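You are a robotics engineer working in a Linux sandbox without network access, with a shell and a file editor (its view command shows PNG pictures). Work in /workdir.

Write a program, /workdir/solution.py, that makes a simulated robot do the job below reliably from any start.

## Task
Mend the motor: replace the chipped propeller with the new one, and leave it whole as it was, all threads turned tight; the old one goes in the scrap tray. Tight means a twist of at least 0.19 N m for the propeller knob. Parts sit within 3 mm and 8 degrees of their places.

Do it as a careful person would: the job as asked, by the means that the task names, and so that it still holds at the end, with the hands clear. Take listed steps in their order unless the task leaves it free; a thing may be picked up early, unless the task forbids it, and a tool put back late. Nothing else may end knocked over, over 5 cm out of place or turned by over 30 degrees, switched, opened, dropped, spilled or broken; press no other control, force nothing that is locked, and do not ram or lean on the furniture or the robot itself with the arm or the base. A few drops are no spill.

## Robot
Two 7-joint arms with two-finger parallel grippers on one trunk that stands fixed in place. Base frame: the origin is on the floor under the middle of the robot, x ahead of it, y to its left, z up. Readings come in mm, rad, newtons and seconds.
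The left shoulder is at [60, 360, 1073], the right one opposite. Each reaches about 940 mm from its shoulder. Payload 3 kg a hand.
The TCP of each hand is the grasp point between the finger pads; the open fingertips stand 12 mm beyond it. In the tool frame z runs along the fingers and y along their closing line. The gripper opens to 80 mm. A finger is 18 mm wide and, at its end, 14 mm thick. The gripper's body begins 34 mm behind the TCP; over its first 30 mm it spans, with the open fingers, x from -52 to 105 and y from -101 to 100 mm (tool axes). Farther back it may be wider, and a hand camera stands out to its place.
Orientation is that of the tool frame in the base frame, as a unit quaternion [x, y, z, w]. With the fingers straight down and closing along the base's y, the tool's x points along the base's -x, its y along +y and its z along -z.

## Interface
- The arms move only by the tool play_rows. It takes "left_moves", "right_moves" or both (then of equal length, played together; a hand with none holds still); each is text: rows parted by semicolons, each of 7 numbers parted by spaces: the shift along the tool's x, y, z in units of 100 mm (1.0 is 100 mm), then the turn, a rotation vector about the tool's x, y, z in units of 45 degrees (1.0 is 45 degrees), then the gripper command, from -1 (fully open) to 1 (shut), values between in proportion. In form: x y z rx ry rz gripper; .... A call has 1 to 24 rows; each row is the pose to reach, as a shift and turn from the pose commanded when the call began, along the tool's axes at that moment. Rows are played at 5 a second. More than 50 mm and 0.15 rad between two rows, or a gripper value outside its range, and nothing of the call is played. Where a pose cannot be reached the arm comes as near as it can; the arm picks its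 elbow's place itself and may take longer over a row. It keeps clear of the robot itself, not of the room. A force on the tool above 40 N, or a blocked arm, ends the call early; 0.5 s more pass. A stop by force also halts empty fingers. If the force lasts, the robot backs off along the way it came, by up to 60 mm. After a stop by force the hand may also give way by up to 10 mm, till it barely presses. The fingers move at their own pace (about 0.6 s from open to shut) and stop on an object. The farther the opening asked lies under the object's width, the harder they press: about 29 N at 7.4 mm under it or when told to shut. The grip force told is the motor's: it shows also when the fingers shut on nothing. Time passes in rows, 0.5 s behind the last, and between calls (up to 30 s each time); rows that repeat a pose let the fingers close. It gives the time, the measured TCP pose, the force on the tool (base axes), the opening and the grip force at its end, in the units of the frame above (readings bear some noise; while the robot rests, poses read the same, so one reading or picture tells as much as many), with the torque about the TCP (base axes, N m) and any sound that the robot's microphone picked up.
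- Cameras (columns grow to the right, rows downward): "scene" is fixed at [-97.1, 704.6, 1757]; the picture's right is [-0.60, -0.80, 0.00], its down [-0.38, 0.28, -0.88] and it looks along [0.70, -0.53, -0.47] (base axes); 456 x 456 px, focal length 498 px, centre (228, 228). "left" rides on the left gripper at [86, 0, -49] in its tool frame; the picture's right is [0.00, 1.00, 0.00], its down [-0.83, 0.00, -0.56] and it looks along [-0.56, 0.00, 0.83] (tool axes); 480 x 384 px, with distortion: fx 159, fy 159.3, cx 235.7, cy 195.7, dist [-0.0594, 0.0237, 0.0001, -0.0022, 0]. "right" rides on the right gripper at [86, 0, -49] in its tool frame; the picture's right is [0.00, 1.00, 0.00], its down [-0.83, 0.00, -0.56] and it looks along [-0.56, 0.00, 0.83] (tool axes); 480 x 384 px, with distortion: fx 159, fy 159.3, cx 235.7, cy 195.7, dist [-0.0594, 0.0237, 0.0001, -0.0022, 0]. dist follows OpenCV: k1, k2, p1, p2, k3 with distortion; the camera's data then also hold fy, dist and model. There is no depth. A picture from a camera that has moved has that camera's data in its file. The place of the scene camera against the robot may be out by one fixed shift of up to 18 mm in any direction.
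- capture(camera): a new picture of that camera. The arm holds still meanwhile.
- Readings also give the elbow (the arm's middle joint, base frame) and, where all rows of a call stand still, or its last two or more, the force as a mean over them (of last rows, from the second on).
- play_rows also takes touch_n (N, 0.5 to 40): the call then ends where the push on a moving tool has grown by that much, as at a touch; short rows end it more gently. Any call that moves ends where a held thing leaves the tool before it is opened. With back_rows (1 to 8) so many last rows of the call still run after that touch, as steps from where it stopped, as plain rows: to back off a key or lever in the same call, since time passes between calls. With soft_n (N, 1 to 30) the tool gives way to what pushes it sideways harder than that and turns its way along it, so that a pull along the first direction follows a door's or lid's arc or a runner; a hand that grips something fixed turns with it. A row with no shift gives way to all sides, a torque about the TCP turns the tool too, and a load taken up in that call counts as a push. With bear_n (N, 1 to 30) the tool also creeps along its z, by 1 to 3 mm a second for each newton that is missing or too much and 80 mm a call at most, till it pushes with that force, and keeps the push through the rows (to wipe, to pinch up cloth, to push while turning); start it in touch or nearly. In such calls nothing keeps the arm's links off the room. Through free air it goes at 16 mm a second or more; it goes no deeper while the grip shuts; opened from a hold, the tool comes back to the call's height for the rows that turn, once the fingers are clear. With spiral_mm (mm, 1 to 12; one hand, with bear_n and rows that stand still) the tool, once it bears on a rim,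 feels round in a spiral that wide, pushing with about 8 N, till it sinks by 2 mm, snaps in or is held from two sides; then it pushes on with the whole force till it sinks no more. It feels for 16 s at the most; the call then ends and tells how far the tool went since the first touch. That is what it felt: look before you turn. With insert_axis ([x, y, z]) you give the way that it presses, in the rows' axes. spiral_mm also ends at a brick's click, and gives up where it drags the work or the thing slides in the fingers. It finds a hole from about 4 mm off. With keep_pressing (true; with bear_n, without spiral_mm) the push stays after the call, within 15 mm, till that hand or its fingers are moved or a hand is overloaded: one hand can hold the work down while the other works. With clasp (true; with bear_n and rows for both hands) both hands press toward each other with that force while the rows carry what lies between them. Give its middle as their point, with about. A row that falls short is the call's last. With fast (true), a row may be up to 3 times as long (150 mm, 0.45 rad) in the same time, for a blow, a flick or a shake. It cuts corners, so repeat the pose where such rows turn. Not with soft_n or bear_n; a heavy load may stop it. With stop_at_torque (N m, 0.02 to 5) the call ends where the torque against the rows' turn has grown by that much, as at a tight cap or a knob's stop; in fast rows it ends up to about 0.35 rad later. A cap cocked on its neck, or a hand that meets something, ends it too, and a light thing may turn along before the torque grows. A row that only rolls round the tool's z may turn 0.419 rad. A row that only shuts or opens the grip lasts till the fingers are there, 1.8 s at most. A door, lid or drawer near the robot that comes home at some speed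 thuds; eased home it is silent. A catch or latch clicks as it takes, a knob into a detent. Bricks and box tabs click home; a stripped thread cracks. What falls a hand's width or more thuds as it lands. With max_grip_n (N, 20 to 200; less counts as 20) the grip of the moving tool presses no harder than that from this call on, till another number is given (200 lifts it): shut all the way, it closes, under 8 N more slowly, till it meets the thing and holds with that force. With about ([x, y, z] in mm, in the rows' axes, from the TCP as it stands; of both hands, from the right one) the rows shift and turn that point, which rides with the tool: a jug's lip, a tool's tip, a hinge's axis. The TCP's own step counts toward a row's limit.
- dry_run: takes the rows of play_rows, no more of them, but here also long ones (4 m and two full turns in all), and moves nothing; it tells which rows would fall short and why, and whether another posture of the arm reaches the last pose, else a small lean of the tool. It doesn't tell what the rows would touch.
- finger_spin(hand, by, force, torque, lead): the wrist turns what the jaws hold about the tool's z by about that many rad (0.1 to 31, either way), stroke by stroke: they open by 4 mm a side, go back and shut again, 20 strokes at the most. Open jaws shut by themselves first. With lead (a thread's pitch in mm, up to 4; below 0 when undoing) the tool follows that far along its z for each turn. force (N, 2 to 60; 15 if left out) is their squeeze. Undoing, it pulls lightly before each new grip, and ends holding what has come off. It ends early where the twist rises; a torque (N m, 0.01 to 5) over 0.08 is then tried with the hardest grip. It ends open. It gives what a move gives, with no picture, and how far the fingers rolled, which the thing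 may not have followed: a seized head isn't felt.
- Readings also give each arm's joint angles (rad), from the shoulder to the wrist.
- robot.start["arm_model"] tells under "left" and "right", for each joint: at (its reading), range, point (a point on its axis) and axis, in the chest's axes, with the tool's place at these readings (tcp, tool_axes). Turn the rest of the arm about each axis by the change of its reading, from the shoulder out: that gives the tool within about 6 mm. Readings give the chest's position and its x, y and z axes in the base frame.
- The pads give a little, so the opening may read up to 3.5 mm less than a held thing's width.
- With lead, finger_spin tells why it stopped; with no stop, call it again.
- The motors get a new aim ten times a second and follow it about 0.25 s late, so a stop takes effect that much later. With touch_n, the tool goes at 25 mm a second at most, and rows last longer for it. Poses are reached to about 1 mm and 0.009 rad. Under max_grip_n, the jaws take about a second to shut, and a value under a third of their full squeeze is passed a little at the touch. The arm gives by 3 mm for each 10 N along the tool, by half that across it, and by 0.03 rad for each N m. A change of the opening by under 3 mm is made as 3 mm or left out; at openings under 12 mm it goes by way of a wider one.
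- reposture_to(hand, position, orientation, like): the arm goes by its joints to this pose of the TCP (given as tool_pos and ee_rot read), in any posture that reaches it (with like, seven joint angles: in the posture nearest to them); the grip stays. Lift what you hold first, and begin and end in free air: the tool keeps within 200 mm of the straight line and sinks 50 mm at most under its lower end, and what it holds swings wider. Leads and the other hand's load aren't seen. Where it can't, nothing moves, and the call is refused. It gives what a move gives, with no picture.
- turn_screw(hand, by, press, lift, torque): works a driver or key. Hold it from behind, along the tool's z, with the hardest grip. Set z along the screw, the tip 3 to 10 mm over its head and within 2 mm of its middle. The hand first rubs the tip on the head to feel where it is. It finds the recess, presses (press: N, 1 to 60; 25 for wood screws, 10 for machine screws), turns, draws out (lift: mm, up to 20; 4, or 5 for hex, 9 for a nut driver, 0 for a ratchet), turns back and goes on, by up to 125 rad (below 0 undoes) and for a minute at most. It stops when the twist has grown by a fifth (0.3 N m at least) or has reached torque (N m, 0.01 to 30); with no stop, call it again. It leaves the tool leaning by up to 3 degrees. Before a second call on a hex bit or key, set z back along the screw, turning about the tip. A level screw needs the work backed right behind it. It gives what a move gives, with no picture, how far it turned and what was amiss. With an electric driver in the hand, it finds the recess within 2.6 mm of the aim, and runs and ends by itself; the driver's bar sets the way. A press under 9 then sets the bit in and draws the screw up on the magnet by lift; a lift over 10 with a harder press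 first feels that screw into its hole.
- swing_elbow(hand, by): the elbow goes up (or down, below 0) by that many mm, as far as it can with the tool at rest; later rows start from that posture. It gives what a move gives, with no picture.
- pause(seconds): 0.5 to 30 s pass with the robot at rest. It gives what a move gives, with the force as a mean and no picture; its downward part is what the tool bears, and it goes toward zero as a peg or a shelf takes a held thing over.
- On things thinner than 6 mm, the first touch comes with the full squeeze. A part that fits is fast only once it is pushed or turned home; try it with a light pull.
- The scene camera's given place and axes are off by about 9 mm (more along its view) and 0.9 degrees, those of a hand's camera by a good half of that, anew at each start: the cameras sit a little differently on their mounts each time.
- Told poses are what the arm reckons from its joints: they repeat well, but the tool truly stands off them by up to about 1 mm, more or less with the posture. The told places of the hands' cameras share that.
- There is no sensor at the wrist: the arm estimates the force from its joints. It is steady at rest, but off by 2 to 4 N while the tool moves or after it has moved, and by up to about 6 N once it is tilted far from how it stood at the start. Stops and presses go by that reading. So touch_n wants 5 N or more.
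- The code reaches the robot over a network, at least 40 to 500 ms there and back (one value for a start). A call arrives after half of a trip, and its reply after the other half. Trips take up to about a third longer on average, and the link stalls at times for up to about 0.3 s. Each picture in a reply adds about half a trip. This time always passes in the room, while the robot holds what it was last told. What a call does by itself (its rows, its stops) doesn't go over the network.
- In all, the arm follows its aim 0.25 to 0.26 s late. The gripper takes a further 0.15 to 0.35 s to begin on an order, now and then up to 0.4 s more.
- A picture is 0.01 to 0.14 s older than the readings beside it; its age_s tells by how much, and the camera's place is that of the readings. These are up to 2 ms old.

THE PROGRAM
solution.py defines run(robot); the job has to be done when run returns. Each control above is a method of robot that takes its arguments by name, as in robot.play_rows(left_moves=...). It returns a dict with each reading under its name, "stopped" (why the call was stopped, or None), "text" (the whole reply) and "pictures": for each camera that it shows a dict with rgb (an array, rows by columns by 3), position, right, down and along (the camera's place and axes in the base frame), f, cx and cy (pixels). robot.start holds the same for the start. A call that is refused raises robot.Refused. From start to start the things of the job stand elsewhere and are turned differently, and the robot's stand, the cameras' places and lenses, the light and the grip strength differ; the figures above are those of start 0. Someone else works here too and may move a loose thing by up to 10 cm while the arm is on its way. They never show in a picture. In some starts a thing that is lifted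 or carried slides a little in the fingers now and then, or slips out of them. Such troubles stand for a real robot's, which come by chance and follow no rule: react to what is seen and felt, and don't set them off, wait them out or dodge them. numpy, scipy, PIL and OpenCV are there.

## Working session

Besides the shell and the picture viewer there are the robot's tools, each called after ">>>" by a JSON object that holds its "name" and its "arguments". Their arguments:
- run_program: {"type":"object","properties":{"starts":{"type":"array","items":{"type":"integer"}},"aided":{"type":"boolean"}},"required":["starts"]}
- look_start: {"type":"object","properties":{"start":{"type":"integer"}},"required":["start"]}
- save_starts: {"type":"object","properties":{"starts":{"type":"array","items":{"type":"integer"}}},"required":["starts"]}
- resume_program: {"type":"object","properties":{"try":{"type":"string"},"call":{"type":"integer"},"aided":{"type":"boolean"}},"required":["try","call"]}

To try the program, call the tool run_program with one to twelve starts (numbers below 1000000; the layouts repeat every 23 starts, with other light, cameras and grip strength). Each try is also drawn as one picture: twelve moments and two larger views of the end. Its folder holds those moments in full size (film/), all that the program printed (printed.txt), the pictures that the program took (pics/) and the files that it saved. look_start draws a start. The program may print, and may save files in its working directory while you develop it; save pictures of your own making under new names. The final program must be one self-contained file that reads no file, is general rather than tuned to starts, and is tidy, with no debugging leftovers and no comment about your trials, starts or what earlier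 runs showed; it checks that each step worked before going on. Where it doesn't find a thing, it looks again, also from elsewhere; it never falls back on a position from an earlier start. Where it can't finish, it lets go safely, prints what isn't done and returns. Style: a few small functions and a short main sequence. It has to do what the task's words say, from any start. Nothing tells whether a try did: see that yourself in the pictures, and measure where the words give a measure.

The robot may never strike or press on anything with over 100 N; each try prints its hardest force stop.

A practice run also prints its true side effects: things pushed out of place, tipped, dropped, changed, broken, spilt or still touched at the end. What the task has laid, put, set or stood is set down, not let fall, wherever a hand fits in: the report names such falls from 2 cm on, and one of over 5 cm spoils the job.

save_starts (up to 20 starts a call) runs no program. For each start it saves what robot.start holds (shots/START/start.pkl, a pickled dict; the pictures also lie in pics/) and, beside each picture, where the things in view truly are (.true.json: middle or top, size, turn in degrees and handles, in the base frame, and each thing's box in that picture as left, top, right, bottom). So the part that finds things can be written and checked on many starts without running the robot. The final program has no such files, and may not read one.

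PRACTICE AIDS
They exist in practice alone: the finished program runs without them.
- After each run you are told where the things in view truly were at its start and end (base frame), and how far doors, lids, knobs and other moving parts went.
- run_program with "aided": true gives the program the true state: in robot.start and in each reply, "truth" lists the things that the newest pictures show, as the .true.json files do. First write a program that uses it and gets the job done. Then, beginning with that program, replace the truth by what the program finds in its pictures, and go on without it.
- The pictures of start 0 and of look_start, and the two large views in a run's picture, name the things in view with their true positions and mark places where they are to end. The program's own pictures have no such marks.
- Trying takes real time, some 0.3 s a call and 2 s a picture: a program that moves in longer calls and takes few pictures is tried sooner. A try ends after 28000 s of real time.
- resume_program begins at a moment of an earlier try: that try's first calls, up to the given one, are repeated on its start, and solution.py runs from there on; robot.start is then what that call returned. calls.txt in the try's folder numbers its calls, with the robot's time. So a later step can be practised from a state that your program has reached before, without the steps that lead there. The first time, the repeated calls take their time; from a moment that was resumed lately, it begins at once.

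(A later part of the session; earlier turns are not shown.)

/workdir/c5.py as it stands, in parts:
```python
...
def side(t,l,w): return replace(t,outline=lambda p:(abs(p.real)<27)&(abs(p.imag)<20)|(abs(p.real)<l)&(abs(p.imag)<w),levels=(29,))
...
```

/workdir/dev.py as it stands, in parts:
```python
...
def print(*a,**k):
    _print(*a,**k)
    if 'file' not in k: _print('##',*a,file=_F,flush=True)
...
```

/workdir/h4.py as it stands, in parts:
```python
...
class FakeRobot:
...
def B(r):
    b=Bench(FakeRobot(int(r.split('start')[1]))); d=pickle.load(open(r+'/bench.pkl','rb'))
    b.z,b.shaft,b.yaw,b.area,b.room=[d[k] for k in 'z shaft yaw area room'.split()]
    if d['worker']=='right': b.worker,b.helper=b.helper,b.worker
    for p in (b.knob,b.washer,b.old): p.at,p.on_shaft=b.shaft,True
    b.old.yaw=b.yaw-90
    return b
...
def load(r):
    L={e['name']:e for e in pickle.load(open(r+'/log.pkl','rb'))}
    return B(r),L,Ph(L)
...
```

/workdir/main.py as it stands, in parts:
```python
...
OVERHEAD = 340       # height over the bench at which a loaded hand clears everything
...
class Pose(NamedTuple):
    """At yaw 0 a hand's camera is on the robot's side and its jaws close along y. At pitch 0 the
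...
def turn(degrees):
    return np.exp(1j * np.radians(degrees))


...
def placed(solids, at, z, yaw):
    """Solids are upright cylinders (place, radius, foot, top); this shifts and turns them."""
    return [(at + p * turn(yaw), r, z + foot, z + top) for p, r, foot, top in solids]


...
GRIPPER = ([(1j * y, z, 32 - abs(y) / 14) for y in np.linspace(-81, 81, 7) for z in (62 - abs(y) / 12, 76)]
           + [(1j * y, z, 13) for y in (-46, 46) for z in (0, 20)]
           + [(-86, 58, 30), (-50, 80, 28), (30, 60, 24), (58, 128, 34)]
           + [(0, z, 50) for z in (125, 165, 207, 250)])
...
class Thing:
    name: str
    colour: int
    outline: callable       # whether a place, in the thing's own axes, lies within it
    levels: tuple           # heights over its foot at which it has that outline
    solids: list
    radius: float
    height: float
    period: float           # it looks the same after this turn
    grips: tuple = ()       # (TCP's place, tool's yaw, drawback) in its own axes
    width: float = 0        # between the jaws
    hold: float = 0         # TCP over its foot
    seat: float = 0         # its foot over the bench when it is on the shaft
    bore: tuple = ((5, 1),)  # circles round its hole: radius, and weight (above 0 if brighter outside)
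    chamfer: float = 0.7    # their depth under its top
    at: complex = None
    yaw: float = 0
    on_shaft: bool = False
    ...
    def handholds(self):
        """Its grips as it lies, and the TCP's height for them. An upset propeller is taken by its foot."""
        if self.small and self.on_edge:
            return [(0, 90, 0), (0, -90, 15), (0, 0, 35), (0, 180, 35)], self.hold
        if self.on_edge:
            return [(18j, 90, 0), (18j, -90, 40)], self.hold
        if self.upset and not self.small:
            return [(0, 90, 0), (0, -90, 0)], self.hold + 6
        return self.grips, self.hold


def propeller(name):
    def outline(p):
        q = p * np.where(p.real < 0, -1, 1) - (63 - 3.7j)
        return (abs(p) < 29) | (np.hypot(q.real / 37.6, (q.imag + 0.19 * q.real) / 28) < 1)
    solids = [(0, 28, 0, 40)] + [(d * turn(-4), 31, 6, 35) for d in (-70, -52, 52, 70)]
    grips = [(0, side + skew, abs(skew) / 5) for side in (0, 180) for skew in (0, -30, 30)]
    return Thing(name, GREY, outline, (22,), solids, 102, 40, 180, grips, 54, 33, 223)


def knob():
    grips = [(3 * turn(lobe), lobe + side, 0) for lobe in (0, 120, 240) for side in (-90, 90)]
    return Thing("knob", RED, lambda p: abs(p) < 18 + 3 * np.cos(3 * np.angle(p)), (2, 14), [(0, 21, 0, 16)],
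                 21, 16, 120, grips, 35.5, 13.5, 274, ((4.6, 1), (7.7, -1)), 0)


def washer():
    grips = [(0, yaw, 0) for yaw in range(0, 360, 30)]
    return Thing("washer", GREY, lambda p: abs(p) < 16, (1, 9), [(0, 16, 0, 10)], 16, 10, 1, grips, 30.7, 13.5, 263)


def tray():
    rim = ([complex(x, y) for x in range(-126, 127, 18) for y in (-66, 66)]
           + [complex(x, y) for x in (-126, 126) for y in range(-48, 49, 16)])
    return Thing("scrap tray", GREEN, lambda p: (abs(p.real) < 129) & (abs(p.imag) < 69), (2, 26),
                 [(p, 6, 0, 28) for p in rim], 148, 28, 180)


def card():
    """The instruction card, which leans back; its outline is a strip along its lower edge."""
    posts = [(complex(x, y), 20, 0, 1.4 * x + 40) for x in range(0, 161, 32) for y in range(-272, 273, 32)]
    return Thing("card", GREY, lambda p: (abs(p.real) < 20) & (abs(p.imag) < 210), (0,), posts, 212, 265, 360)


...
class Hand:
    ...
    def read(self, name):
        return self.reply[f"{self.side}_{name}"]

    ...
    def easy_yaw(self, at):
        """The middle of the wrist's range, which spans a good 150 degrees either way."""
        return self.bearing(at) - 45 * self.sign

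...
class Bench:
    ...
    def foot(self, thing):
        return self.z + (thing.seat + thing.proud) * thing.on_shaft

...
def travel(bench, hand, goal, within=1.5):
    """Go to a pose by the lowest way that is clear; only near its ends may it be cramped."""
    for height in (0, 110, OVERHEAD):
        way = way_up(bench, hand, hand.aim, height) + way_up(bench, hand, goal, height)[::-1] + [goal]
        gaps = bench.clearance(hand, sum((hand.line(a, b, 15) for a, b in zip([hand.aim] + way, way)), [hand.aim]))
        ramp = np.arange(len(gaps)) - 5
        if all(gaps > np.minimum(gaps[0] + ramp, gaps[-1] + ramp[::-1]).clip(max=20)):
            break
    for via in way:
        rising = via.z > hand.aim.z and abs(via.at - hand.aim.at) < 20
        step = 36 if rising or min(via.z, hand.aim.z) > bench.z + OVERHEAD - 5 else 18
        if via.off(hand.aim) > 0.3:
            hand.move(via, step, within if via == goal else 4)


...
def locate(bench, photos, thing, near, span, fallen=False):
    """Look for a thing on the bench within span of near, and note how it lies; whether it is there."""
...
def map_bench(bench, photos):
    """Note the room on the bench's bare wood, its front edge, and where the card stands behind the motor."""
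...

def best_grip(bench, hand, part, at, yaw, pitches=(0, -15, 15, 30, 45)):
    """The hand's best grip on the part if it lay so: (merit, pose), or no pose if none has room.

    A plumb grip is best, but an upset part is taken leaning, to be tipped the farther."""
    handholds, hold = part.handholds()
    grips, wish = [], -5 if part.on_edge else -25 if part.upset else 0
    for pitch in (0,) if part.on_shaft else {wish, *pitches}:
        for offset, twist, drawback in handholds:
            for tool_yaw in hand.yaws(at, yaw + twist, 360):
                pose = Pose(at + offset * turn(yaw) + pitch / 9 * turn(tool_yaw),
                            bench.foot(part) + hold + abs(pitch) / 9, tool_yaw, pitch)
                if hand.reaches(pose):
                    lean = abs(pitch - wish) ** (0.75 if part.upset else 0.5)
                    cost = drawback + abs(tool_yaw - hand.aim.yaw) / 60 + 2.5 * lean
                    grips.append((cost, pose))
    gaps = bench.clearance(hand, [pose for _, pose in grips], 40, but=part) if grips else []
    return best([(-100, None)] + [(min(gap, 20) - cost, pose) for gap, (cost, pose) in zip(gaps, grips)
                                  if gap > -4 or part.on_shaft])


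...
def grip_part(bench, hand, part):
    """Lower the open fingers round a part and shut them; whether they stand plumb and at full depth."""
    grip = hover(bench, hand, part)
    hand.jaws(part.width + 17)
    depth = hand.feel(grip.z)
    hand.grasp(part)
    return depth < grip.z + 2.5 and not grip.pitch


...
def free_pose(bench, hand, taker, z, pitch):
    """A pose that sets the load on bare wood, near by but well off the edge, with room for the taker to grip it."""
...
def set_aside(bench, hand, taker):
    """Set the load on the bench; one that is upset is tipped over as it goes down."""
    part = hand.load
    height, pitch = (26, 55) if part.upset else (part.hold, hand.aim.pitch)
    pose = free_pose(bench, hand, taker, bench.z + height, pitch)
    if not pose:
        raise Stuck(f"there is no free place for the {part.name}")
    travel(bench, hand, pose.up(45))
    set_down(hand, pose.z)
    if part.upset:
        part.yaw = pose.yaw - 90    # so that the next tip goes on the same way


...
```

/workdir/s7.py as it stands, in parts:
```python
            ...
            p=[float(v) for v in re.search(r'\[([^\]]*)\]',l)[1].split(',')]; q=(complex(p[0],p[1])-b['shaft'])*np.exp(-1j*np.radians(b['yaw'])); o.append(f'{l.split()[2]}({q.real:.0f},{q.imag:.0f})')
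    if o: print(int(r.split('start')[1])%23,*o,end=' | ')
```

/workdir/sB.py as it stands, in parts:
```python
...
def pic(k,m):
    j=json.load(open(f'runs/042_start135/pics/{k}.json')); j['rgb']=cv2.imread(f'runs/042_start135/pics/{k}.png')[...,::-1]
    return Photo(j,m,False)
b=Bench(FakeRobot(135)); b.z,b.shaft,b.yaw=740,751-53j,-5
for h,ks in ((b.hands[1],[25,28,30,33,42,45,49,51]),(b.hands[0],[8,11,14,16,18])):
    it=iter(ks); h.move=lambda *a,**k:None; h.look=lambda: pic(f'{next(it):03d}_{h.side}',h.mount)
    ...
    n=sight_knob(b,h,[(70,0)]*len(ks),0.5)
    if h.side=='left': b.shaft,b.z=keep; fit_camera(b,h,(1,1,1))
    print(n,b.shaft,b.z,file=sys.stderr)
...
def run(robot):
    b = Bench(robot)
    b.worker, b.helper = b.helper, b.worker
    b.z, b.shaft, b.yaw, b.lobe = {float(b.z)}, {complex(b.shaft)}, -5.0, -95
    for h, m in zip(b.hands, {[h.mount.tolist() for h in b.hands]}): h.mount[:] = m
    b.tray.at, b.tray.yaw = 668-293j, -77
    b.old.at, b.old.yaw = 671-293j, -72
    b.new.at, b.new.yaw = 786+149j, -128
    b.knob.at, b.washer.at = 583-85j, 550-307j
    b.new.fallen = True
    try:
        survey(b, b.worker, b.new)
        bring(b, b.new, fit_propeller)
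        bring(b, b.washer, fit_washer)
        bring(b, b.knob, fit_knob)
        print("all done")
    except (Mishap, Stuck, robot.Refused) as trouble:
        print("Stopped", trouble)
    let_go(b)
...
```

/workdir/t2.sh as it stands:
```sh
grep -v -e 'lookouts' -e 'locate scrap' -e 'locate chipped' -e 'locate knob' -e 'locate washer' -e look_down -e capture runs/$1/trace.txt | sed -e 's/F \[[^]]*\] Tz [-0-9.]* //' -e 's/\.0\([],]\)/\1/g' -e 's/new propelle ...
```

View /workdir/v/f147.png

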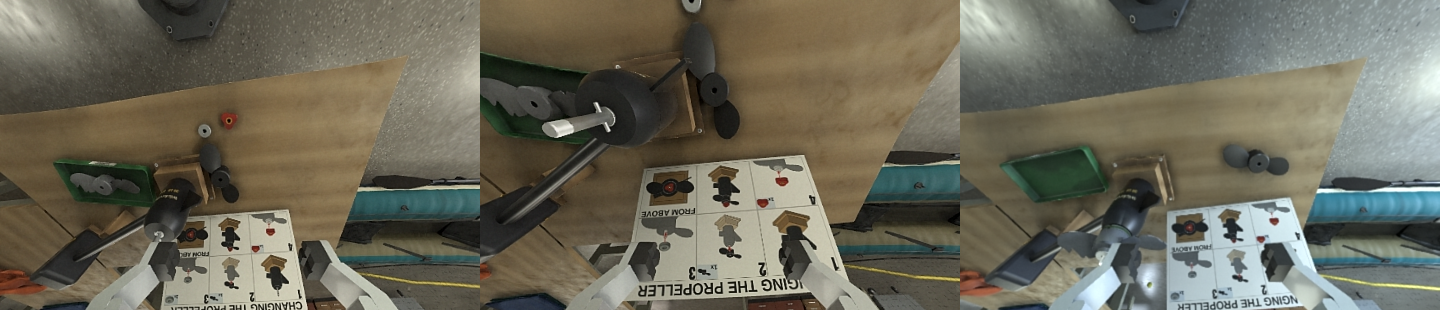

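```bash
cd /workdir && cat > sC.py <<'E'
from h4 import *
import os
def layouts():
    if not os.path.exists('v/lay.pkl'):
        R={int(r.split('start')[1])%23:r for r in sorted(glob.glob('runs/022_*')+glob.glob('runs/032_*'))}; D={}
        for k,r in sorted(R.items()):
            b,L,P=load(r); ks=[k for k,e in L.items() if 'lookouts' in e['who']][:2]; ph=[P[k] for k in ks]
            b.tray.at=b.new.at=None; map_bench(b,ph)
            for t in (b.tray,b.new): locate(b,ph,t,b.shaft,600)
            D[k]=(r,b.area,b.room,b.floor,[(t.at,t.yaw) for t in (b.tray,b.new,b.card)])
        pickle.dump(D,open('v/lay.pkl','wb'))
    for k,(r,area,room,floor,ts) in pickle.load(open('v/lay.pkl','rb')).items():
        b=B(r); b.area,b.room,b.floor=area,room,floor
        for t,x in zip((b.tray,b.new,b.card),ts): t.at,t.yaw=x
        yield k,b
def loc(b,p): q=(p-b.shaft)/turn(b.yaw); return f'({q.real:.0f},{q.imag:.0f})'
if __name__=='__main__':
  for k,b in layouts():
    h=b.worker; o=f'{k:2d} {h.side[0]} edge {((b.floor[0][0]-b.shaft)/turn(b.yaw)).real+150:.0f} tray{loc(b,b.tray.at)} new{loc(b,b.new.at)} card{loc(b,b.card.at)}'
    for p in (b.knob,b.washer):
        h.aim=Pose(b.shaft,1080,h.easy_yaw(b.shaft)); h.load=p; h.offset=0; h.twist=0; p.on_shaft=False
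        q=free_pose(b,h,h,b.z+p.hold,0); h.load=None; p.at=q.at; p.yaw=q.yaw
        o+=f' {p.name[0]}{loc(b,q.at)}'
    print(o)
E
timeout 550 python3 sC.py
```

```text
 0 l edge -225 tray(-17,-337) new(28,160) card(200,136) k(-120,180) w(-90,240)
 1 l edge -225 tray(-50,-253) new(-34,327) card(135,279) k(-120,150) w(-120,210)
 2 r edge -230 tray(-9,-265) new(-92,183) card(118,312) k(-135,-90) w(-165,-255)
 3 r edge -230 tray(-18,-299) new(-116,235) card(145,187) k(-135,-135) w(-135,-75)
 4 l edge -225 tray(-104,-256) new(-21,215) card(232,152) k(-150,135) w(-120,285)
 5 r edge -225 tray(-29,-325) new(47,199) card(229,271) k(-120,-150) w(-120,-90)
 6 r edge -225 tray(-57,-230) new(-81,160) card(131,252) k(-150,-60) w(-180,-150)
 7 l edge -230 tray(-55,-307) new(-75,175) card(225,231) k(-90,270) w(-165,75)
 8 l edge -230 tray(-71,-288) new(-115,310) card(155,231) k(-135,150) w(-135,90)
 9 l edge -230 tray(-18,-239) new(-34,184) card(166,140) k(-165,135) w(-135,90)
10 r edge -230 tray(-83,-246) new(42,213) card(168,165) k(-150,-60) w(-180,-150)
11 l edge -225 tray(-85,-219) new(-28,270) card(170,165) k(-135,135) w(-105,180)
12 l edge -230 tray(-22,-302) new(-52,344) card(114,164) k(-135,150) w(-75,195)
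13 l edge -230 tray(-113,-217) new(23,328) card(208,301) k(-105,165) w(-105,225)
14 r edge -225 tray(-77,-279) new(-140,88) card(170,310) k(-135,-75) w(-180,-150)
15 l edge -225 tray(-43,-295) new(-43,296) card(128,264) k(-135,165) w(-135,105)
16 r edge -230 tray(-3,-243) new(-44,237) card(161,241) k(-135,-120) w(-135,-180)
17 l edge -230 tray(-98,-302) new(-121,108) card(122,152) k(-135,240) w(-15,240)
18 l edge -225 tray(-108,-280) new(-57,167) card(153,309) k(-105,255) w(0,270)
19 r edge -225 tray(0,-257) new(5,211) card(175,281) k(-120,-120) w(-135,-180)
20 r edge -230 tray(-63,-246) new(15,201) card(194,187) k(-150,-30) w(-180,-90)
21 r edge -230 tray(-118,-231) new(-0,190) card(214,318) k(-150,-15) w(-165,60)
22 l edge -230 tray(-40,-269) new(-16,213) card(219,300) k(-150,150) w(-120,105)
```

```bash
cd /workdir && python3 - <<'E'
s=open('main.py').read()
def rep(a,b):
    global s
    assert s.count(a)==1,a
    s=s.replace(a,b)
rep("# (TCP's place, tool's yaw, drawback) in its own axes","# (TCP's place, tool's yaw, how much shallower than usual, drawback) in its own axes")
rep('''        """Its grips as it lies, and the TCP's height for them. An upset propeller is taken by its foot."""
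        if self.small and self.on_edge:
            return [(0, 90, 0), (0, -90, 15), (0, 0, 35), (0, 180, 35)], self.hold
        if self.on_edge:
            return [(18j, 90, 0), (18j, -90, 40)], self.hold
        if self.upset and not self.small:
            return [(0, 90, 0), (0, -90, 0)], self.hold + 6
        return self.grips, self.hold
''','''        """Its grips as it lies. An upset propeller is taken by its foot."""
        if self.small and self.on_edge:
            return [(0, 90, 0, 0), (0, -90, 0, 15), (0, 0, 0, 35), (0, 180, 0, 35)]
        if self.on_edge:
            return [(18j, 90, 0, 0), (18j, -90, 0, 40)]
        if self.upset and not self.small:
            return [(0, 90, 6, 0), (0, -90, 6, 0)]
        return self.grips
''')
rep('''    grips = [(0, side + skew, abs(skew) / 5) for side in (0, 180) for skew in (0, -30, 30)]
''','''    grips = ([(0, side + skew, 0, abs(skew) / 5) for side in (0, 180) for skew in (0, -30, 30)]
             + [(0, side + skew, 10, 25) for side in (0, 180) for skew in (60, 90, 120)])       # over the blades
''')
rep("lobe + side, 0) for lobe","lobe + side, 0, 0) for lobe")
rep("grips = [(0, yaw, 0) for","grips = [(0, yaw, 0, 0) for")
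rep('''    handholds, hold = part.handholds()
''','')
rep("for offset, twist, drawback in handholds:","for offset, twist, shallow, drawback in part.handholds():")
rep("bench.foot(part) + hold + abs(pitch) / 9","bench.foot(part) + part.hold + shallow + abs(pitch) / 9")
rep("return depth < grip.z + 2.5 and not grip.pitch","return depth < bench.foot(part) + part.hold + 2.5 and not grip.pitch")
rep("else (part.hold, hand.aim.pitch)","else (part.hold + abs(hand.aim.pitch) / 9, hand.aim.pitch)")
open('main.py','w').write(s)
E
cat > sD.py <<'E'
from sC import *
rng=np.random.default_rng(0)
def feasible(b,p):
    for at,r,f,t in placed(p.solids,p.at,0,p.yaw):
        r=r-3; q=(at-b.shaft)/turn(b.yaw); hw=80 if f<5 else 68
        if np.hypot(max(abs(q.real)-hw,0),max(abs(q.imag)-hw,0))<r: return False
        c=(at-b.card.at)/turn(b.card.yaw)
        if c.real>-r and abs(c.imag)<212+r: return False
        c=(at-b.tray.at)/turn(b.tray.yaw)
        out=np.hypot(max(abs(c.real)-129,0),max(abs(c.imag)-69,0)); ins=min(123-abs(c.real),63-abs(c.imag))
        if out<r and not (ins>r and p.small): return False
        if abs(q-310*turn(-65))<25+r: return False
        for o in (b.new,b.old):
            if o is not p and not o.on_shaft and any(abs(at-s[0])<r+s[1]-6 for s in placed(o.solids,o.at,0,o.yaw)): return False
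    q=(p.at-b.shaft)/turn(b.yaw); return -225<q.real<260 and abs(q.imag)<480
res={}
variants={'base':dict(pitches=(0,-15,15,30,45)),'p60':dict(pitches=(0,-15,15,30,45,60)),'m25':dict(pitches=(0,-25,-15,15,30,45)),'both':dict(pitches=(0,-25,-15,15,30,45,60))}
for k,b in layouts():
    for h in b.hands: h.aim=Pose(b.shaft,1080,0)
    n0=b.new.at,b.new.yaw
    for p in (b.knob,b.washer,b.new):
        n=0
        while n<9:
            late=rng.random()<.5 or p is b.new
            for t in (b.knob,b.washer,b.old,b.new): t.at,t.on_shaft,t.on_edge,t.upset=b.shaft,True,False,False
            b.old.yaw=b.new.yaw=b.yaw-90
            if late: b.old.at,b.old.yaw,b.old.on_shaft=b.tray.at,b.tray.yaw,False
            else: (b.new.at,b.new.yaw),b.new.on_shaft=n0,False
            end=n0[0]-b.shaft if p is b.new else (-130+(170j if b.worker.side=='left' else -100j))*turn(b.yaw)
            p.on_shaft=False; p.at=b.shaft+end*min(1,rng.random()*2)+complex(*rng.normal(0,110 if p is b.knob else 60,2)); p.yaw=rng.random()*360
            u=rng.random(); p.on_edge=u<.25 and p is not b.washer; p.upset=p.on_edge or (u>.75 if p is b.knob else u>.9 and p is b.new)
            if not feasible(b,p): continue
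            n+=1; r={}
            for v,kw in variants.items():
                r[v]=r.get('base') or any(best_grip(b,h,p,p.at,p.yaw,**kw)[1] for h in b.hands)
            res.setdefault(p.name,[]).append(r)
            if not r['base']: print(k,p.name,loc(b,p.at),round(p.yaw-b.yaw),'edge' if p.on_edge else 'inv' if p.upset else '',late,[v for v in r if r[v]],'tray',loc(b,b.tray.at))
for n,R in res.items(): print(n,len(R),{v:sum(not r[v] for r in R) for v in variants})
E
timeout 560 python3 sD.py
```

```text
0 knob (-105,34) 309 edge True [] tray (-17,-337)
0 knob (133,-8) 101  True [] tray (-17,-337)
2 knob (-113,-6) 52 edge False [] tray (-9,-265)
2 knob (65,-101) 236 edge True [] tray (-9,-265)
2 knob (-129,-227) 81 edge True [] tray (-9,-265)
2 washer (-21,-161) 91  False [] tray (-9,-265)
2 washer (2,-171) 263  True [] tray (-9,-265)
2 new propeller (-75,137) 196 edge True ['m25', 'both'] tray (-9,-265)
3 knob (-101,23) 185  True [] tray (-18,-299)
3 washer (41,-99) 253  True [] tray (-18,-299)
3 washer (-17,-127) 190  False [] tray (-18,-299)
4 washer (-52,165) 47  False [] tray (-104,-256)
5 new propeller (144,56) 255 edge True [] tray (-29,-325)
6 knob (31,-248) 120 inv False [] tray (-57,-230)
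6 washer (-11,-133) 293  False [] tray (-57,-230)
6 washer (-66,-126) 43  True [] tray (-57,-230)
7 knob (-34,-118) 163  False [] tray (-55,-307)
7 knob (66,-153) 198 edge False [] tray (-55,-307)
7 washer (-13,123) 243  False [] tray (-55,-307)
8 knob (-50,105) 19  False [] tray (-71,-288)
8 knob (-196,338) 256 edge False [] tray (-71,-288)
8 washer (17,94) 12  False [] tray (-71,-288)
10 knob (28,-128) 333  False [] tray (-83,-246)
10 knob (-118,-241) 306 edge False [] tray (-83,-246)
10 knob (108,-54) 178 inv True [] tray (-83,-246)
10 knob (78,-274) 64  False [] tray (-83,-246)
10 washer (47,-155) 281  False [] tray (-83,-246)
10 washer (-82,-150) 30  True [] tray (-83,-246)
11 washer (-51,121) 336  True ['p60', 'm25', 'both'] tray (-85,-219)
12 knob (175,-130) 323 edge True [] tray (-22,-302)
12 knob (-50,123) 181 edge True ['m25', 'both'] tray (-22,-302)
12 washer (47,101) 271  False [] tray (-22,-302)
13 knob (148,40) 127  False [] tray (-113,-217)
14 knob (38,-104) 250 edge False [] tray (-77,-279)
14 knob (-118,-53) 183 edge False [] tray (-77,-279)
14 knob (125,-211) 163 inv True [] tray (-77,-279)
14 washer (-116,-23) 120  False ['m25', 'both'] tray (-77,-279)
14 washer (-107,-191) 64  True [] tray (-77,-279)
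15 knob (160,-17) 30 inv False [] tray (-43,-295)
16 knob (129,-75) 177 edge True [] tray (-3,-243)
16 knob (212,-9) 271  True [] tray (-3,-243)
16 washer (-38,-113) 248  False [] tray (-3,-243)
17 washer (-59,99) 68  False [] tray (-98,-302)
18 knob (62,142) 31 edge True ['m25', 'both'] tray (-108,-280)
18 knob (-13,108) 353  False [] tray (-108,-280)
18 washer (-51,120) 260  False [] tray (-108,-280)
19 washer (7,-153) 62  False [] tray (0,-257)
19 washer (-103,11) 76  True [] tray (0,-257)
19 new propeller (56,229) 362 edge True [] tray (0,-257)
20 knob (218,-104) 55 inv False [] tray (-63,-246)
20 knob (-53,101) 279 edge False [] tray (-63,-246)
20 knob (95,137) 307  True [] tray (-63,-246)
20 washer (6,-121) 54  True [] tray (-63,-246)
20 washer (-28,94) 97  False [] tray (-63,-246)
21 knob (-95,91) 179  False [] tray (-118,-231)
21 knob (81,-198) 158  False [] tray (-118,-231)
21 knob (101,-53) 138 inv True [] tray (-118,-231)
21 knob (155,-166) 295 inv False [] tray (-118,-231)
21 washer (-149,-136) 238  True [] tray (-118,-231)
21 washer (-107,-67) 360  True [] tray (-118,-231)
21 washer (99,-7) 13  True [] tray (-118,-231)
21 washer (-21,108) 329  False [] tray (-118,-231)
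21 washer (-23,-100) 46  False [] tray (-118,-231)
21 washer (-103,-55) 358  True [] tray (-118,-231)
22 knob (-105,-118) 345  True [] tray (-40,-269)
knob 207 {'base': 34, 'p60': 34, 'm25': 32, 'both': 32}
washer 207 {'base': 28, 'p60': 27, 'm25': 26, 'both': 26}
new propeller 207 {'base': 3, 'p60': 3, 'm25': 2, 'both': 2}
```

```bash
cd /workdir && python3 - <<'E'
s=open('sD.py').read()
i=s.index("variants={"); j=s.index("\n",i)
s=s[:i]+'''G0=list(main.GRIPPER); G1=[(p*33/46 if r==13 else p,z,r) for p,z,r in G0]; G2=[(p*7/46 if r==13 else p,z+10,r) for p,z,r in G0]
P0=(0,-15,15,30,45); P1=range(-25,55,5)
variants={'base':(G0,P0),'fine':(G0,P1),'narrow':(G1,P0),'both':(G1,P1),'drag':(G2,P1)}
def tryit(b,p,G,P):
    main.GRIPPER[:]=G
    if G is G2: p.handholds=lambda: b.washer.grips
    r=any(best_grip(b,h,p,p.at,p.yaw,P)[1] for h in b.hands); p.__dict__.pop('handholds',None); return r'''+s[j:]
s=s.replace("any(best_grip(b,h,p,p.at,p.yaw,**kw)[1] for h in b.hands)","tryit(b,p,*kw)")
s=s.replace("if not r['base']: print","if not r['both']: print").replace(",'tray',loc(b,b.tray.at))",",end=' | ')")
open('sE.py','w').write(s)
E
timeout 560 python3 sE.py
```

```text
0 knob (133,-8) 101  True [] | 2 knob (65,-101) 236 edge True [] | 2 washer (-21,-161) 91  False ['fine', 'drag'] | 2 washer (2,-171) 263  True [] | 3 washer (41,-99) 253  True [] | 4 washer (-52,165) 47  False [] | 5 new propeller (144,56) 255 edge True [] | 6 knob (31,-248) 120 inv False ['drag'] | 6 washer (-11,-133) 293  False ['drag'] | 6 washer (-66,-126) 43  True ['drag'] | 7 knob (-34,-118) 163  False ['drag'] | 7 knob (66,-153) 198 edge False [] | 7 washer (-13,123) 243  False ['drag'] | 8 knob (-50,105) 19  False [] | 8 knob (-196,338) 256 edge False ['drag'] | 10 knob (28,-128) 333  False [] | 10 knob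 (108,-54) 178 inv True [] | 10 knob (78,-274) 64  False ['drag'] | 10 washer (47,-155) 281  False [] | 10 washer (-82,-150) 30  True ['drag'] | 12 knob (175,-130) 323 edge True [] | 12 washer (47,101) 271  False [] | 13 knob (148,40) 127  False [] | 14 knob (38,-104) 250 edge False [] | 14 knob (125,-211) 163 inv True [] | 14 washer (-116,-23) 120  False ['fine', 'drag'] | 14 washer (-107,-191) 64  True ['drag'] | 15 knob (160,-17) 30 inv False [] | 16 knob (129,-75) 177 edge True [] | 16 knob (212,-9) 271  True [] | 16 washer (-38,-113) 248  False ['drag'] | 17 washer (-59,99) 68  False [] | 18 knob (-13,108) 353  False [] | 18 washer (-51,120) 260  False ['drag'] | 19 washer (7,-153) 62  False [] | 19 new propeller (56,229) 362 edge True ['drag'] | 20 knob (218,-104) 55 inv False [] | 20 knob (-53,101) 279 edge False [] | 20 knob (95,137) 307  True ['drag'] | 20 washer (6,-121) 54  True [] | 20 washer (-28,94) 97  False [] | 21 knob (81,-198) 158  False [] | 21 knob (101,-53) 138 inv True [] | 21 knob (155,-166) 295 inv False [] | 21 washer (-149,-136) 238  True ['drag'] | 21 washer (99,-7) 13  True [] | 21 washer (-21,108) 329  False [] | 21 washer (-23,-100) 46  False [] | knob 207 {'base': 34, 'fine': 30, 'narrow': 27, 'both': 24, 'drag': 19}
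washer 207 {'base': 28, 'fine': 24, 'narrow': 25, 'both': 22, 'drag': 12}
new propeller 207 {'base': 3, 'fine': 2, 'narrow': 3, 'both': 2, 'drag': 1}
```

```bash
cd /workdir && sed -i 's/pitches=(0, -15, 15, 30, 45))/pitches=(0, -25, -15, 15, 30, 40, 50))/' main.py && ls runs/044_start147/pics | grep png | head -19 | tr '\n' ' '; grep capture runs/044_start147/calls.txt | sed -n '22,28p' | tr '\n' ' '; python3 - <<'E'
import glob,os
s=open('sB.py').read()
fs=[os.path.basename(f)[:-4] for f in sorted(glob.glob('runs/044_start147/pics/*.png'))]
hs=[int(f[:3]) for f in fs[5:10]]; ws=[int(f[:3]) for f in fs[10:18]]
s=s.replace('042_start135','044_start147').replace('FakeRobot(135)','FakeRobot(147)').replace('751-53j,-5','690+90j,7')
s=s.replace("((b.hands[1],[25,28,30,33,42,45,49,51]),(b.hands[0],[8,11,14,16,18]))",f"((b.hands[0],{ws}),(b.hands[1],{hs}))").replace("h.side=='left'","h.side=='right'")
s=s.replace("    b.worker, b.helper = b.helper, b.worker\n","").replace("-5.0, -95","7.0, -83")
s=s.replace("668-293j, -77","696-148j, -96").replace("671-293j, -72","689-154j, -93").replace("786+149j, -128","636+269j, -6").replace("583-85j, 550-307j","523+226j, 545+162j")
open('sF.py','w').write(s)
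E
python3 sF.py > x8.py && cat main.py x8.py dev.py > solution.py && python3 -m py_compile solution.py && echo built
```

```text
000_left.png 000_right.png 000_scene.png 003_left.png 004_right.png 008_right.png 011_right.png 014_right.png 016_right.png 018_right.png 026_left.png 028_left.png 031_left.png 033_left.png 043_left.png 046_left.png 050_left.png 052_left.png 056_left.png 123 466.2 s capture 129 485.5 s capture 134 493.2 s capture 140 503.2 s capture 142 506.5 s capture 144 514.4 s capture 146 518.5 s capture built8 (689.5748462854812+90.2018613598647j) 739.544915822486
5 (689.5748462854812+90.2018613598647j) 739.544915822486
```

>>> {"name": "resume_program", "arguments": {"try": "044_start147", "call": 140, "aided": true}}

```text
start 147: the program ran to its end; ended at 1424 s after 367 calls; force stops 1, the hardest at 40 N; side effects: none; picture: runs/045_start147/film.png
truly, at the start (base frame, mm): new propeller middle [636.0, 269.0, 760.0], turned -6.0 degrees; anode washer middle [690.0, 90.0, 1008.0], turned -83.0 degrees; propeller knob middle [690.0, 87.0, 1022.0], turned -83.0 degrees; chipped propeller middle [690.0, 90.0, 983.0], turned -83.0 degrees; scrap tray top [696.0, -148.0, 744.0], turned -96.0 degrees
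truly, at the end (base frame, mm): new propeller middle [690.0, 89.0, 983.0], turned -83.0 degrees; anode washer middle [689.0, 90.0, 1008.0], turned 164.0 degrees; propeller knob middle [690.0, 87.0, 1022.0], turned -84.0 degrees; chipped propeller middle [689.0, -154.0, 764.0], turned -93.0 degrees; scrap tray top [696.0, -148.0, 744.0], turned -96.0 degrees
Trying again: the new propeller slipped out of the fingers.
Trying again: the new propeller slipped out of the fingers.
Trying again: the new propeller has slid in the fingers.
Trying again: the new propeller slipped out of the fingers.
Trying again: the new propeller slipped out of the fingers.
Trying again: the knob has slid in the fingers.
Trying again: the knob slipped out of the fingers.
Trying again: the left hand was stopped in row 4 (left hand): the force on the tool passed its limit at 40 N (the readings are from after the stop); the commanded pose is now the measured one.
all done
```

```bash
cd /workdir && grep -v -e 'lookouts' -e 'locate scrap' -e 'locate chipped' -e 'locate knob' -e 'locate washer' -e look_down -e capture runs/045_start147/trace.txt | sed -e 's/Tz [-0-9.]* //' -e 's/\.0\([],]\)/\1/g' -e 's/new propeller//' | cut -c1-160 | head -36
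```

```text
  > locate  True n2 s600 [0.54, 0.55] (669.6,201.7) y29.0 T[670, 197, 760] y27.0 t0
  > locate  True n1 s102 [0.83, 0.69] (669.6,198.1) y29.0 T[670, 197, 760] y27.0 t0
7 hover/travel l t522 [669.9, 269.4, 814.2] y-120.7 p-25 F [-0.6, -0.1, 1.1] w 79.8 0.2   
8 hover/travel l t524 [669.9, 200.2, 815.2] y-120.8 p-25 F [-2.4, 0.5, 0.9] w 79.8 0.0   
  > hover  (671,200.5) y-121 p-25 gap -3
  > locate  True n1 s0 [0.61] (664.8,200.0) y27.0 T[670, 197, 760] y27.0 t0
  > inspect  True bore [0.64] (669.2,197.1) y27.8 T[670, 197, 760] y27.0 t0
10 hover/travel l t526 [670.3, 269.4, 814.7] y-120.8 p-25 F [-1.7, -0.7, 0.3] w 79.8 0.0   
11 hover/travel l t528 [690.2, 221.8, 824.9] y-91.8 p-25 F [-1, -0.3, 1.2] w 79.8 0.1   
12 hover/travel l t529 [668.7, 199.9, 824.5] y-91.8 p-25 F [0.2, 0.4, 0.1] w 79.8 0.1   
  > hover  (669.3,199.9) y-92 p-25 gap -1
13 take/grip_part l t530 [668.7, 199.9, 824.5] y-91.9 p-25 F [-0.1, 0.4, 0.1] w 71.0 0.1   
14 take/grip_part l t533 [667.9, 199.6, 784] y-91.9 p-25 F [-0.9, 0.9, 1.7] w 71.0 0.0 touch_n=7  
15 take/grip_part l t535 [667.9, 199.7, 784.2] y-92.0 p-25 F [-1.9, 0.9, 0.8] w 53.8 43.7   
16 take l t536 [668, 199.9, 823.2] y-91.9 p-25 F [-1.4, 0.2, -0.7] w 53.8 43.8   T[668, 197, 799] y28.0 t0
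17 set_aside/travel l t538 [646.8, 220.3, 823] y-92.0 p-25 F [-0.2, 1.8, -0.4] w 53.8 43.8   T[647, 217, 799] y28.0 t0
18 set_aside/travel l t540 [572, 302.1, 819.8] y-112.3 p-25 F [-1.8, 0.1, 0] w 53.8 43.7   T[572, 299, 795] y7.0 t0
19 set_aside/set_down l t543 [572.3, 302, 784.2] y-112.3 p-25 F [-0.6, 1.3, 0.3] w 53.8 43.6 touch_n=7 ['touch'] T[572, 300, 760] y8.0 t0
20 set_aside/set_down l t544 [572.3, 302.2, 784.2] y-112.3 p-25 F [-1.2, 0.6, 1.2] w 53.8 43.8 touch_n=7 ['touch'] T[572, 300, 760] y8.0 t0
21 set_aside/set_down l t546 [572.2, 302.1, 784.2] y-112.3 p-25 F [-0.7, 0.3, 0.4] w 69.7 0.2   
22 set_aside/set_down l t547 [577.6, 317.7, 820.7] y-112.4 p-25 F [-1.6, 0.1, 0.4] w 69.7 0.0   
23 hover/travel l t550 [571.9, 298.8, 812.5] y-173.0 F [0.9, -0.5, -0.2] w 69.7 0.1   
  > hover  (572.6,299.3) y-173 p0 gap 35
24 approach/inspect l t552 [571.9, 298.9, 812.5] y-173.0 F [0, 0.4, -1.4] w 79.8 0.1   
  > locate  True n1 s0 [0.9] (565.6,300.1) y9.4 T[572, 300, 760] y8.0 t0
  > inspect  True bore [0.8] (571.4,300.1) y7.7 T[572, 300, 760] y8.0 t0
26 hover/travel l t553 [571.3, 300.3, 812.4] y-172.5 F [-0.6, 0, -1.1] w 79.8 0.1   
  > hover  (571.4,300.1) y-172 p0 gap 35
27 take/grip_part l t555 [571.3, 300.4, 812.3] y-172.5 F [-0.6, 0, -1] w 70.8 0.0   
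28 take/grip_part l t558 [570.4, 299.6, 772.8] y-172.4 F [-1, 0, -0.7] w 70.8 0.0 touch_n=7  
29 take/grip_part l t559 [570.4, 299.6, 772.9] y-172.4 F [-1.3, -0.4, 0.9] w 54.0 36.4   
  > see_hole bore 0.75 offset (-1.8,0.0) T[572, 299, 760] y7.0 t0
31 take l t562 [570.3, 299.7, 813.1] y-172.4 F [-0.2, -0.5, -1.1] w 54.0 36.0   T[572, 300, 800] y8.0 t0
32 onto_shaft/travel l t564 [569.7, 299.3, 1079.6] y-172.5 F [-1, -0.8, -0.5] w 45.8 0.0  ['heard: thud', 'stopped in row 8 (left hand): the held thing left the
## Trying again: the  slipped out of the fingers.
33 recover l t566 [569.8, 299.4, 1079.4] y-172.5 F [-0.9, -0.7, -0.6] w 70.8 0.0   
```

```bash
cd /workdir && grep -v -e 'locate scrap' -e 'locate chipped' -e 'locate washer' -e capture runs/045_start147/trace.txt | grep -B12 -A12 '## Trying again: the left hand was' | sed -e 's/Tz [-0-9.]* //' -e 's/\.0\([],]\)/\1/g' | cut -c1-150
```

```text
277 take/grip_part l t1082 [707.5, 217.7, 755.9] y-102.1 p-25 F [0.4, 0.5, 0.8] w 52.5 0.0 touch_n=7  
278 take/grip_part l t1083 [707.5, 217.7, 756] y-102.0 p-25 F [0.4, 0.6, 0.8] w 35.7 17.5   
279 take l t1085 [707.8, 218.1, 795.8] y-101.9 p-25 F [-0.4, -0.5, -0.7] w 35.7 17.2   T[704, 218, 788] y110.0 t180
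280 set_aside/travel l t1087 [707.7, 247.6, 796.2] y-101.9 p-25 F [-0.3, -0.1, 0.6] w 35.7 17.1   T[704, 247, 788] y110.0 t180
281 set_aside/travel l t1089 [707.7, 247.8, 1080] y-102.0 p-25 F [-1, 0.4, 0.1] w 35.7 16.9   T[703, 248, 1072] y110.0 t180
282 set_aside/travel l t1092 [541.4, 314.2, 1080.3] y-83.1 p55 F [2.3, 1.5, -2.4] w 35.7 17.5   T[536, 322, 1078] y171.0 t100
283 set_aside/travel l t1096 [541.2, 313.5, 810.3] y-83.3 p55 F [2.4, 2.3, -1.8] w 35.7 17.2   T[537, 321, 808] y171.0 t100
284 set_aside/set_down l t1100 [541.2, 314.3, 764.9] y-83.3 p55 F [2.6, 2.1, -1.7] w 35.5 17.0 touch_n=7 ['touch'] T[536, 321, 763] y171.0 t99
285 set_aside/set_down l t1101 [541.5, 313.9, 764.4] y-83.3 p55 F [2.9, 0.7, -2.2] w 35.5 17.0 touch_n=7 ['touch'] T[537, 321, 763] y174.0 t97
286 set_aside/set_down l t1102 [541.5, 313.8, 764.4] y-83.3 p55 F [3, 0.7, -2] w 51.4 0.0   
287 set_aside/set_down l t1104 [544.1, 280.9, 788.3] y-83.1 p55 F [1.2, 3.4, -3.7] w 51.4 0.0   
288 lookouts/travel l t1105 [543.5, 280.9, 849] y-83.2 p55 F [1.3, 3.6, -3.2] w 51.4 0.1  ['stopped in row 4 (left hand): the force on the tool passed
## Trying again: the left hand was stopped in row 4 (left hand): the force on the tool passed its limit at 40 N (the readings are from after the stop)
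289 recover l t1106 [543.4, 280.9, 849.1] y-83.2 p55 F [1.8, 2.6, -1.6] w 51.4 0.1   
290 lookouts/travel l t1108 [543.6, 281.3, 1079.3] y-83.5 p55 F [0.3, 3.3, -3] w 51.4 0.0   
291 lookouts/travel l t1112 [539.6, 244.5, 1119.5] y-0.1 F [0.6, 0.8, -2] w 51.4 0.0   
292 survey/lookouts l t1114 [539.6, 244.3, 1119.5] y-0.2 F [0.5, 0.9, -1.1] w 80.0 0.1   
294 lookouts/travel l t1117 [579.7, -93.3, 1119.8] y-0.2 F [-0.8, 1.5, -0.6] w 80.0 0.1   
  > locate knob True n2 s600 [0.68, 0.69] (539,317.1) y-173.9 EDGE UPSET T[543, 320, 758] y-62.0 t90
296 look_down/travel l t1127 [625.2, 317.1, 1079.2] y-0.3 F [-0.6, 1, -0.6] w 80.0 0.0   
297 look_down/travel l t1130 [625.8, 317, 869] y-0.2 F [-0.6, 2.8, 0] w 80.0 0.1   
  > locate knob True n1 s21 [0.55, 0.97] (543.4,320.2) y-167.9 EDGE UPSET T[543, 320, 758] y-62.0 t90
299 hover/travel l t1134 [543.5, 321, 793.3] y-78.3 p-5 F [0.4, 1.5, 0.7] w 80.0 0.1   
  > hover knob (543.3,320.7) y-78 p-5 gap 93
300 take/grip_part l t1136 [543.7, 321.1, 793.5] y-78.1 p-5 F [-0.1, 1.8, 0.6] w 52.1 0.0   
```

```bash
cd /workdir && python3 - <<'E'
s=open('main.py').read()
def rep(a,b):
    global s
    assert s.count(a)==1,a
    s=s.replace(a,b)
rep('''        step = 36 if rising or min(via.z, hand.aim.z) > bench.z + OVERHEAD - 5 else 18
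''','''        overhead = min(via.z, hand.aim.z) > bench.z + OVERHEAD - 5
        step = 36 if (rising or overhead) and not hand.aim.pitch else 18
''')
open('main.py','w').write(s)
E
cp main.py main_v12.py; cp main.py solution.py; python3 -m py_compile solution.py; awk 'length>120' solution.py; grep -c -i -e truth -e 'open(' -e pickle solution.py
```

```text
0
```

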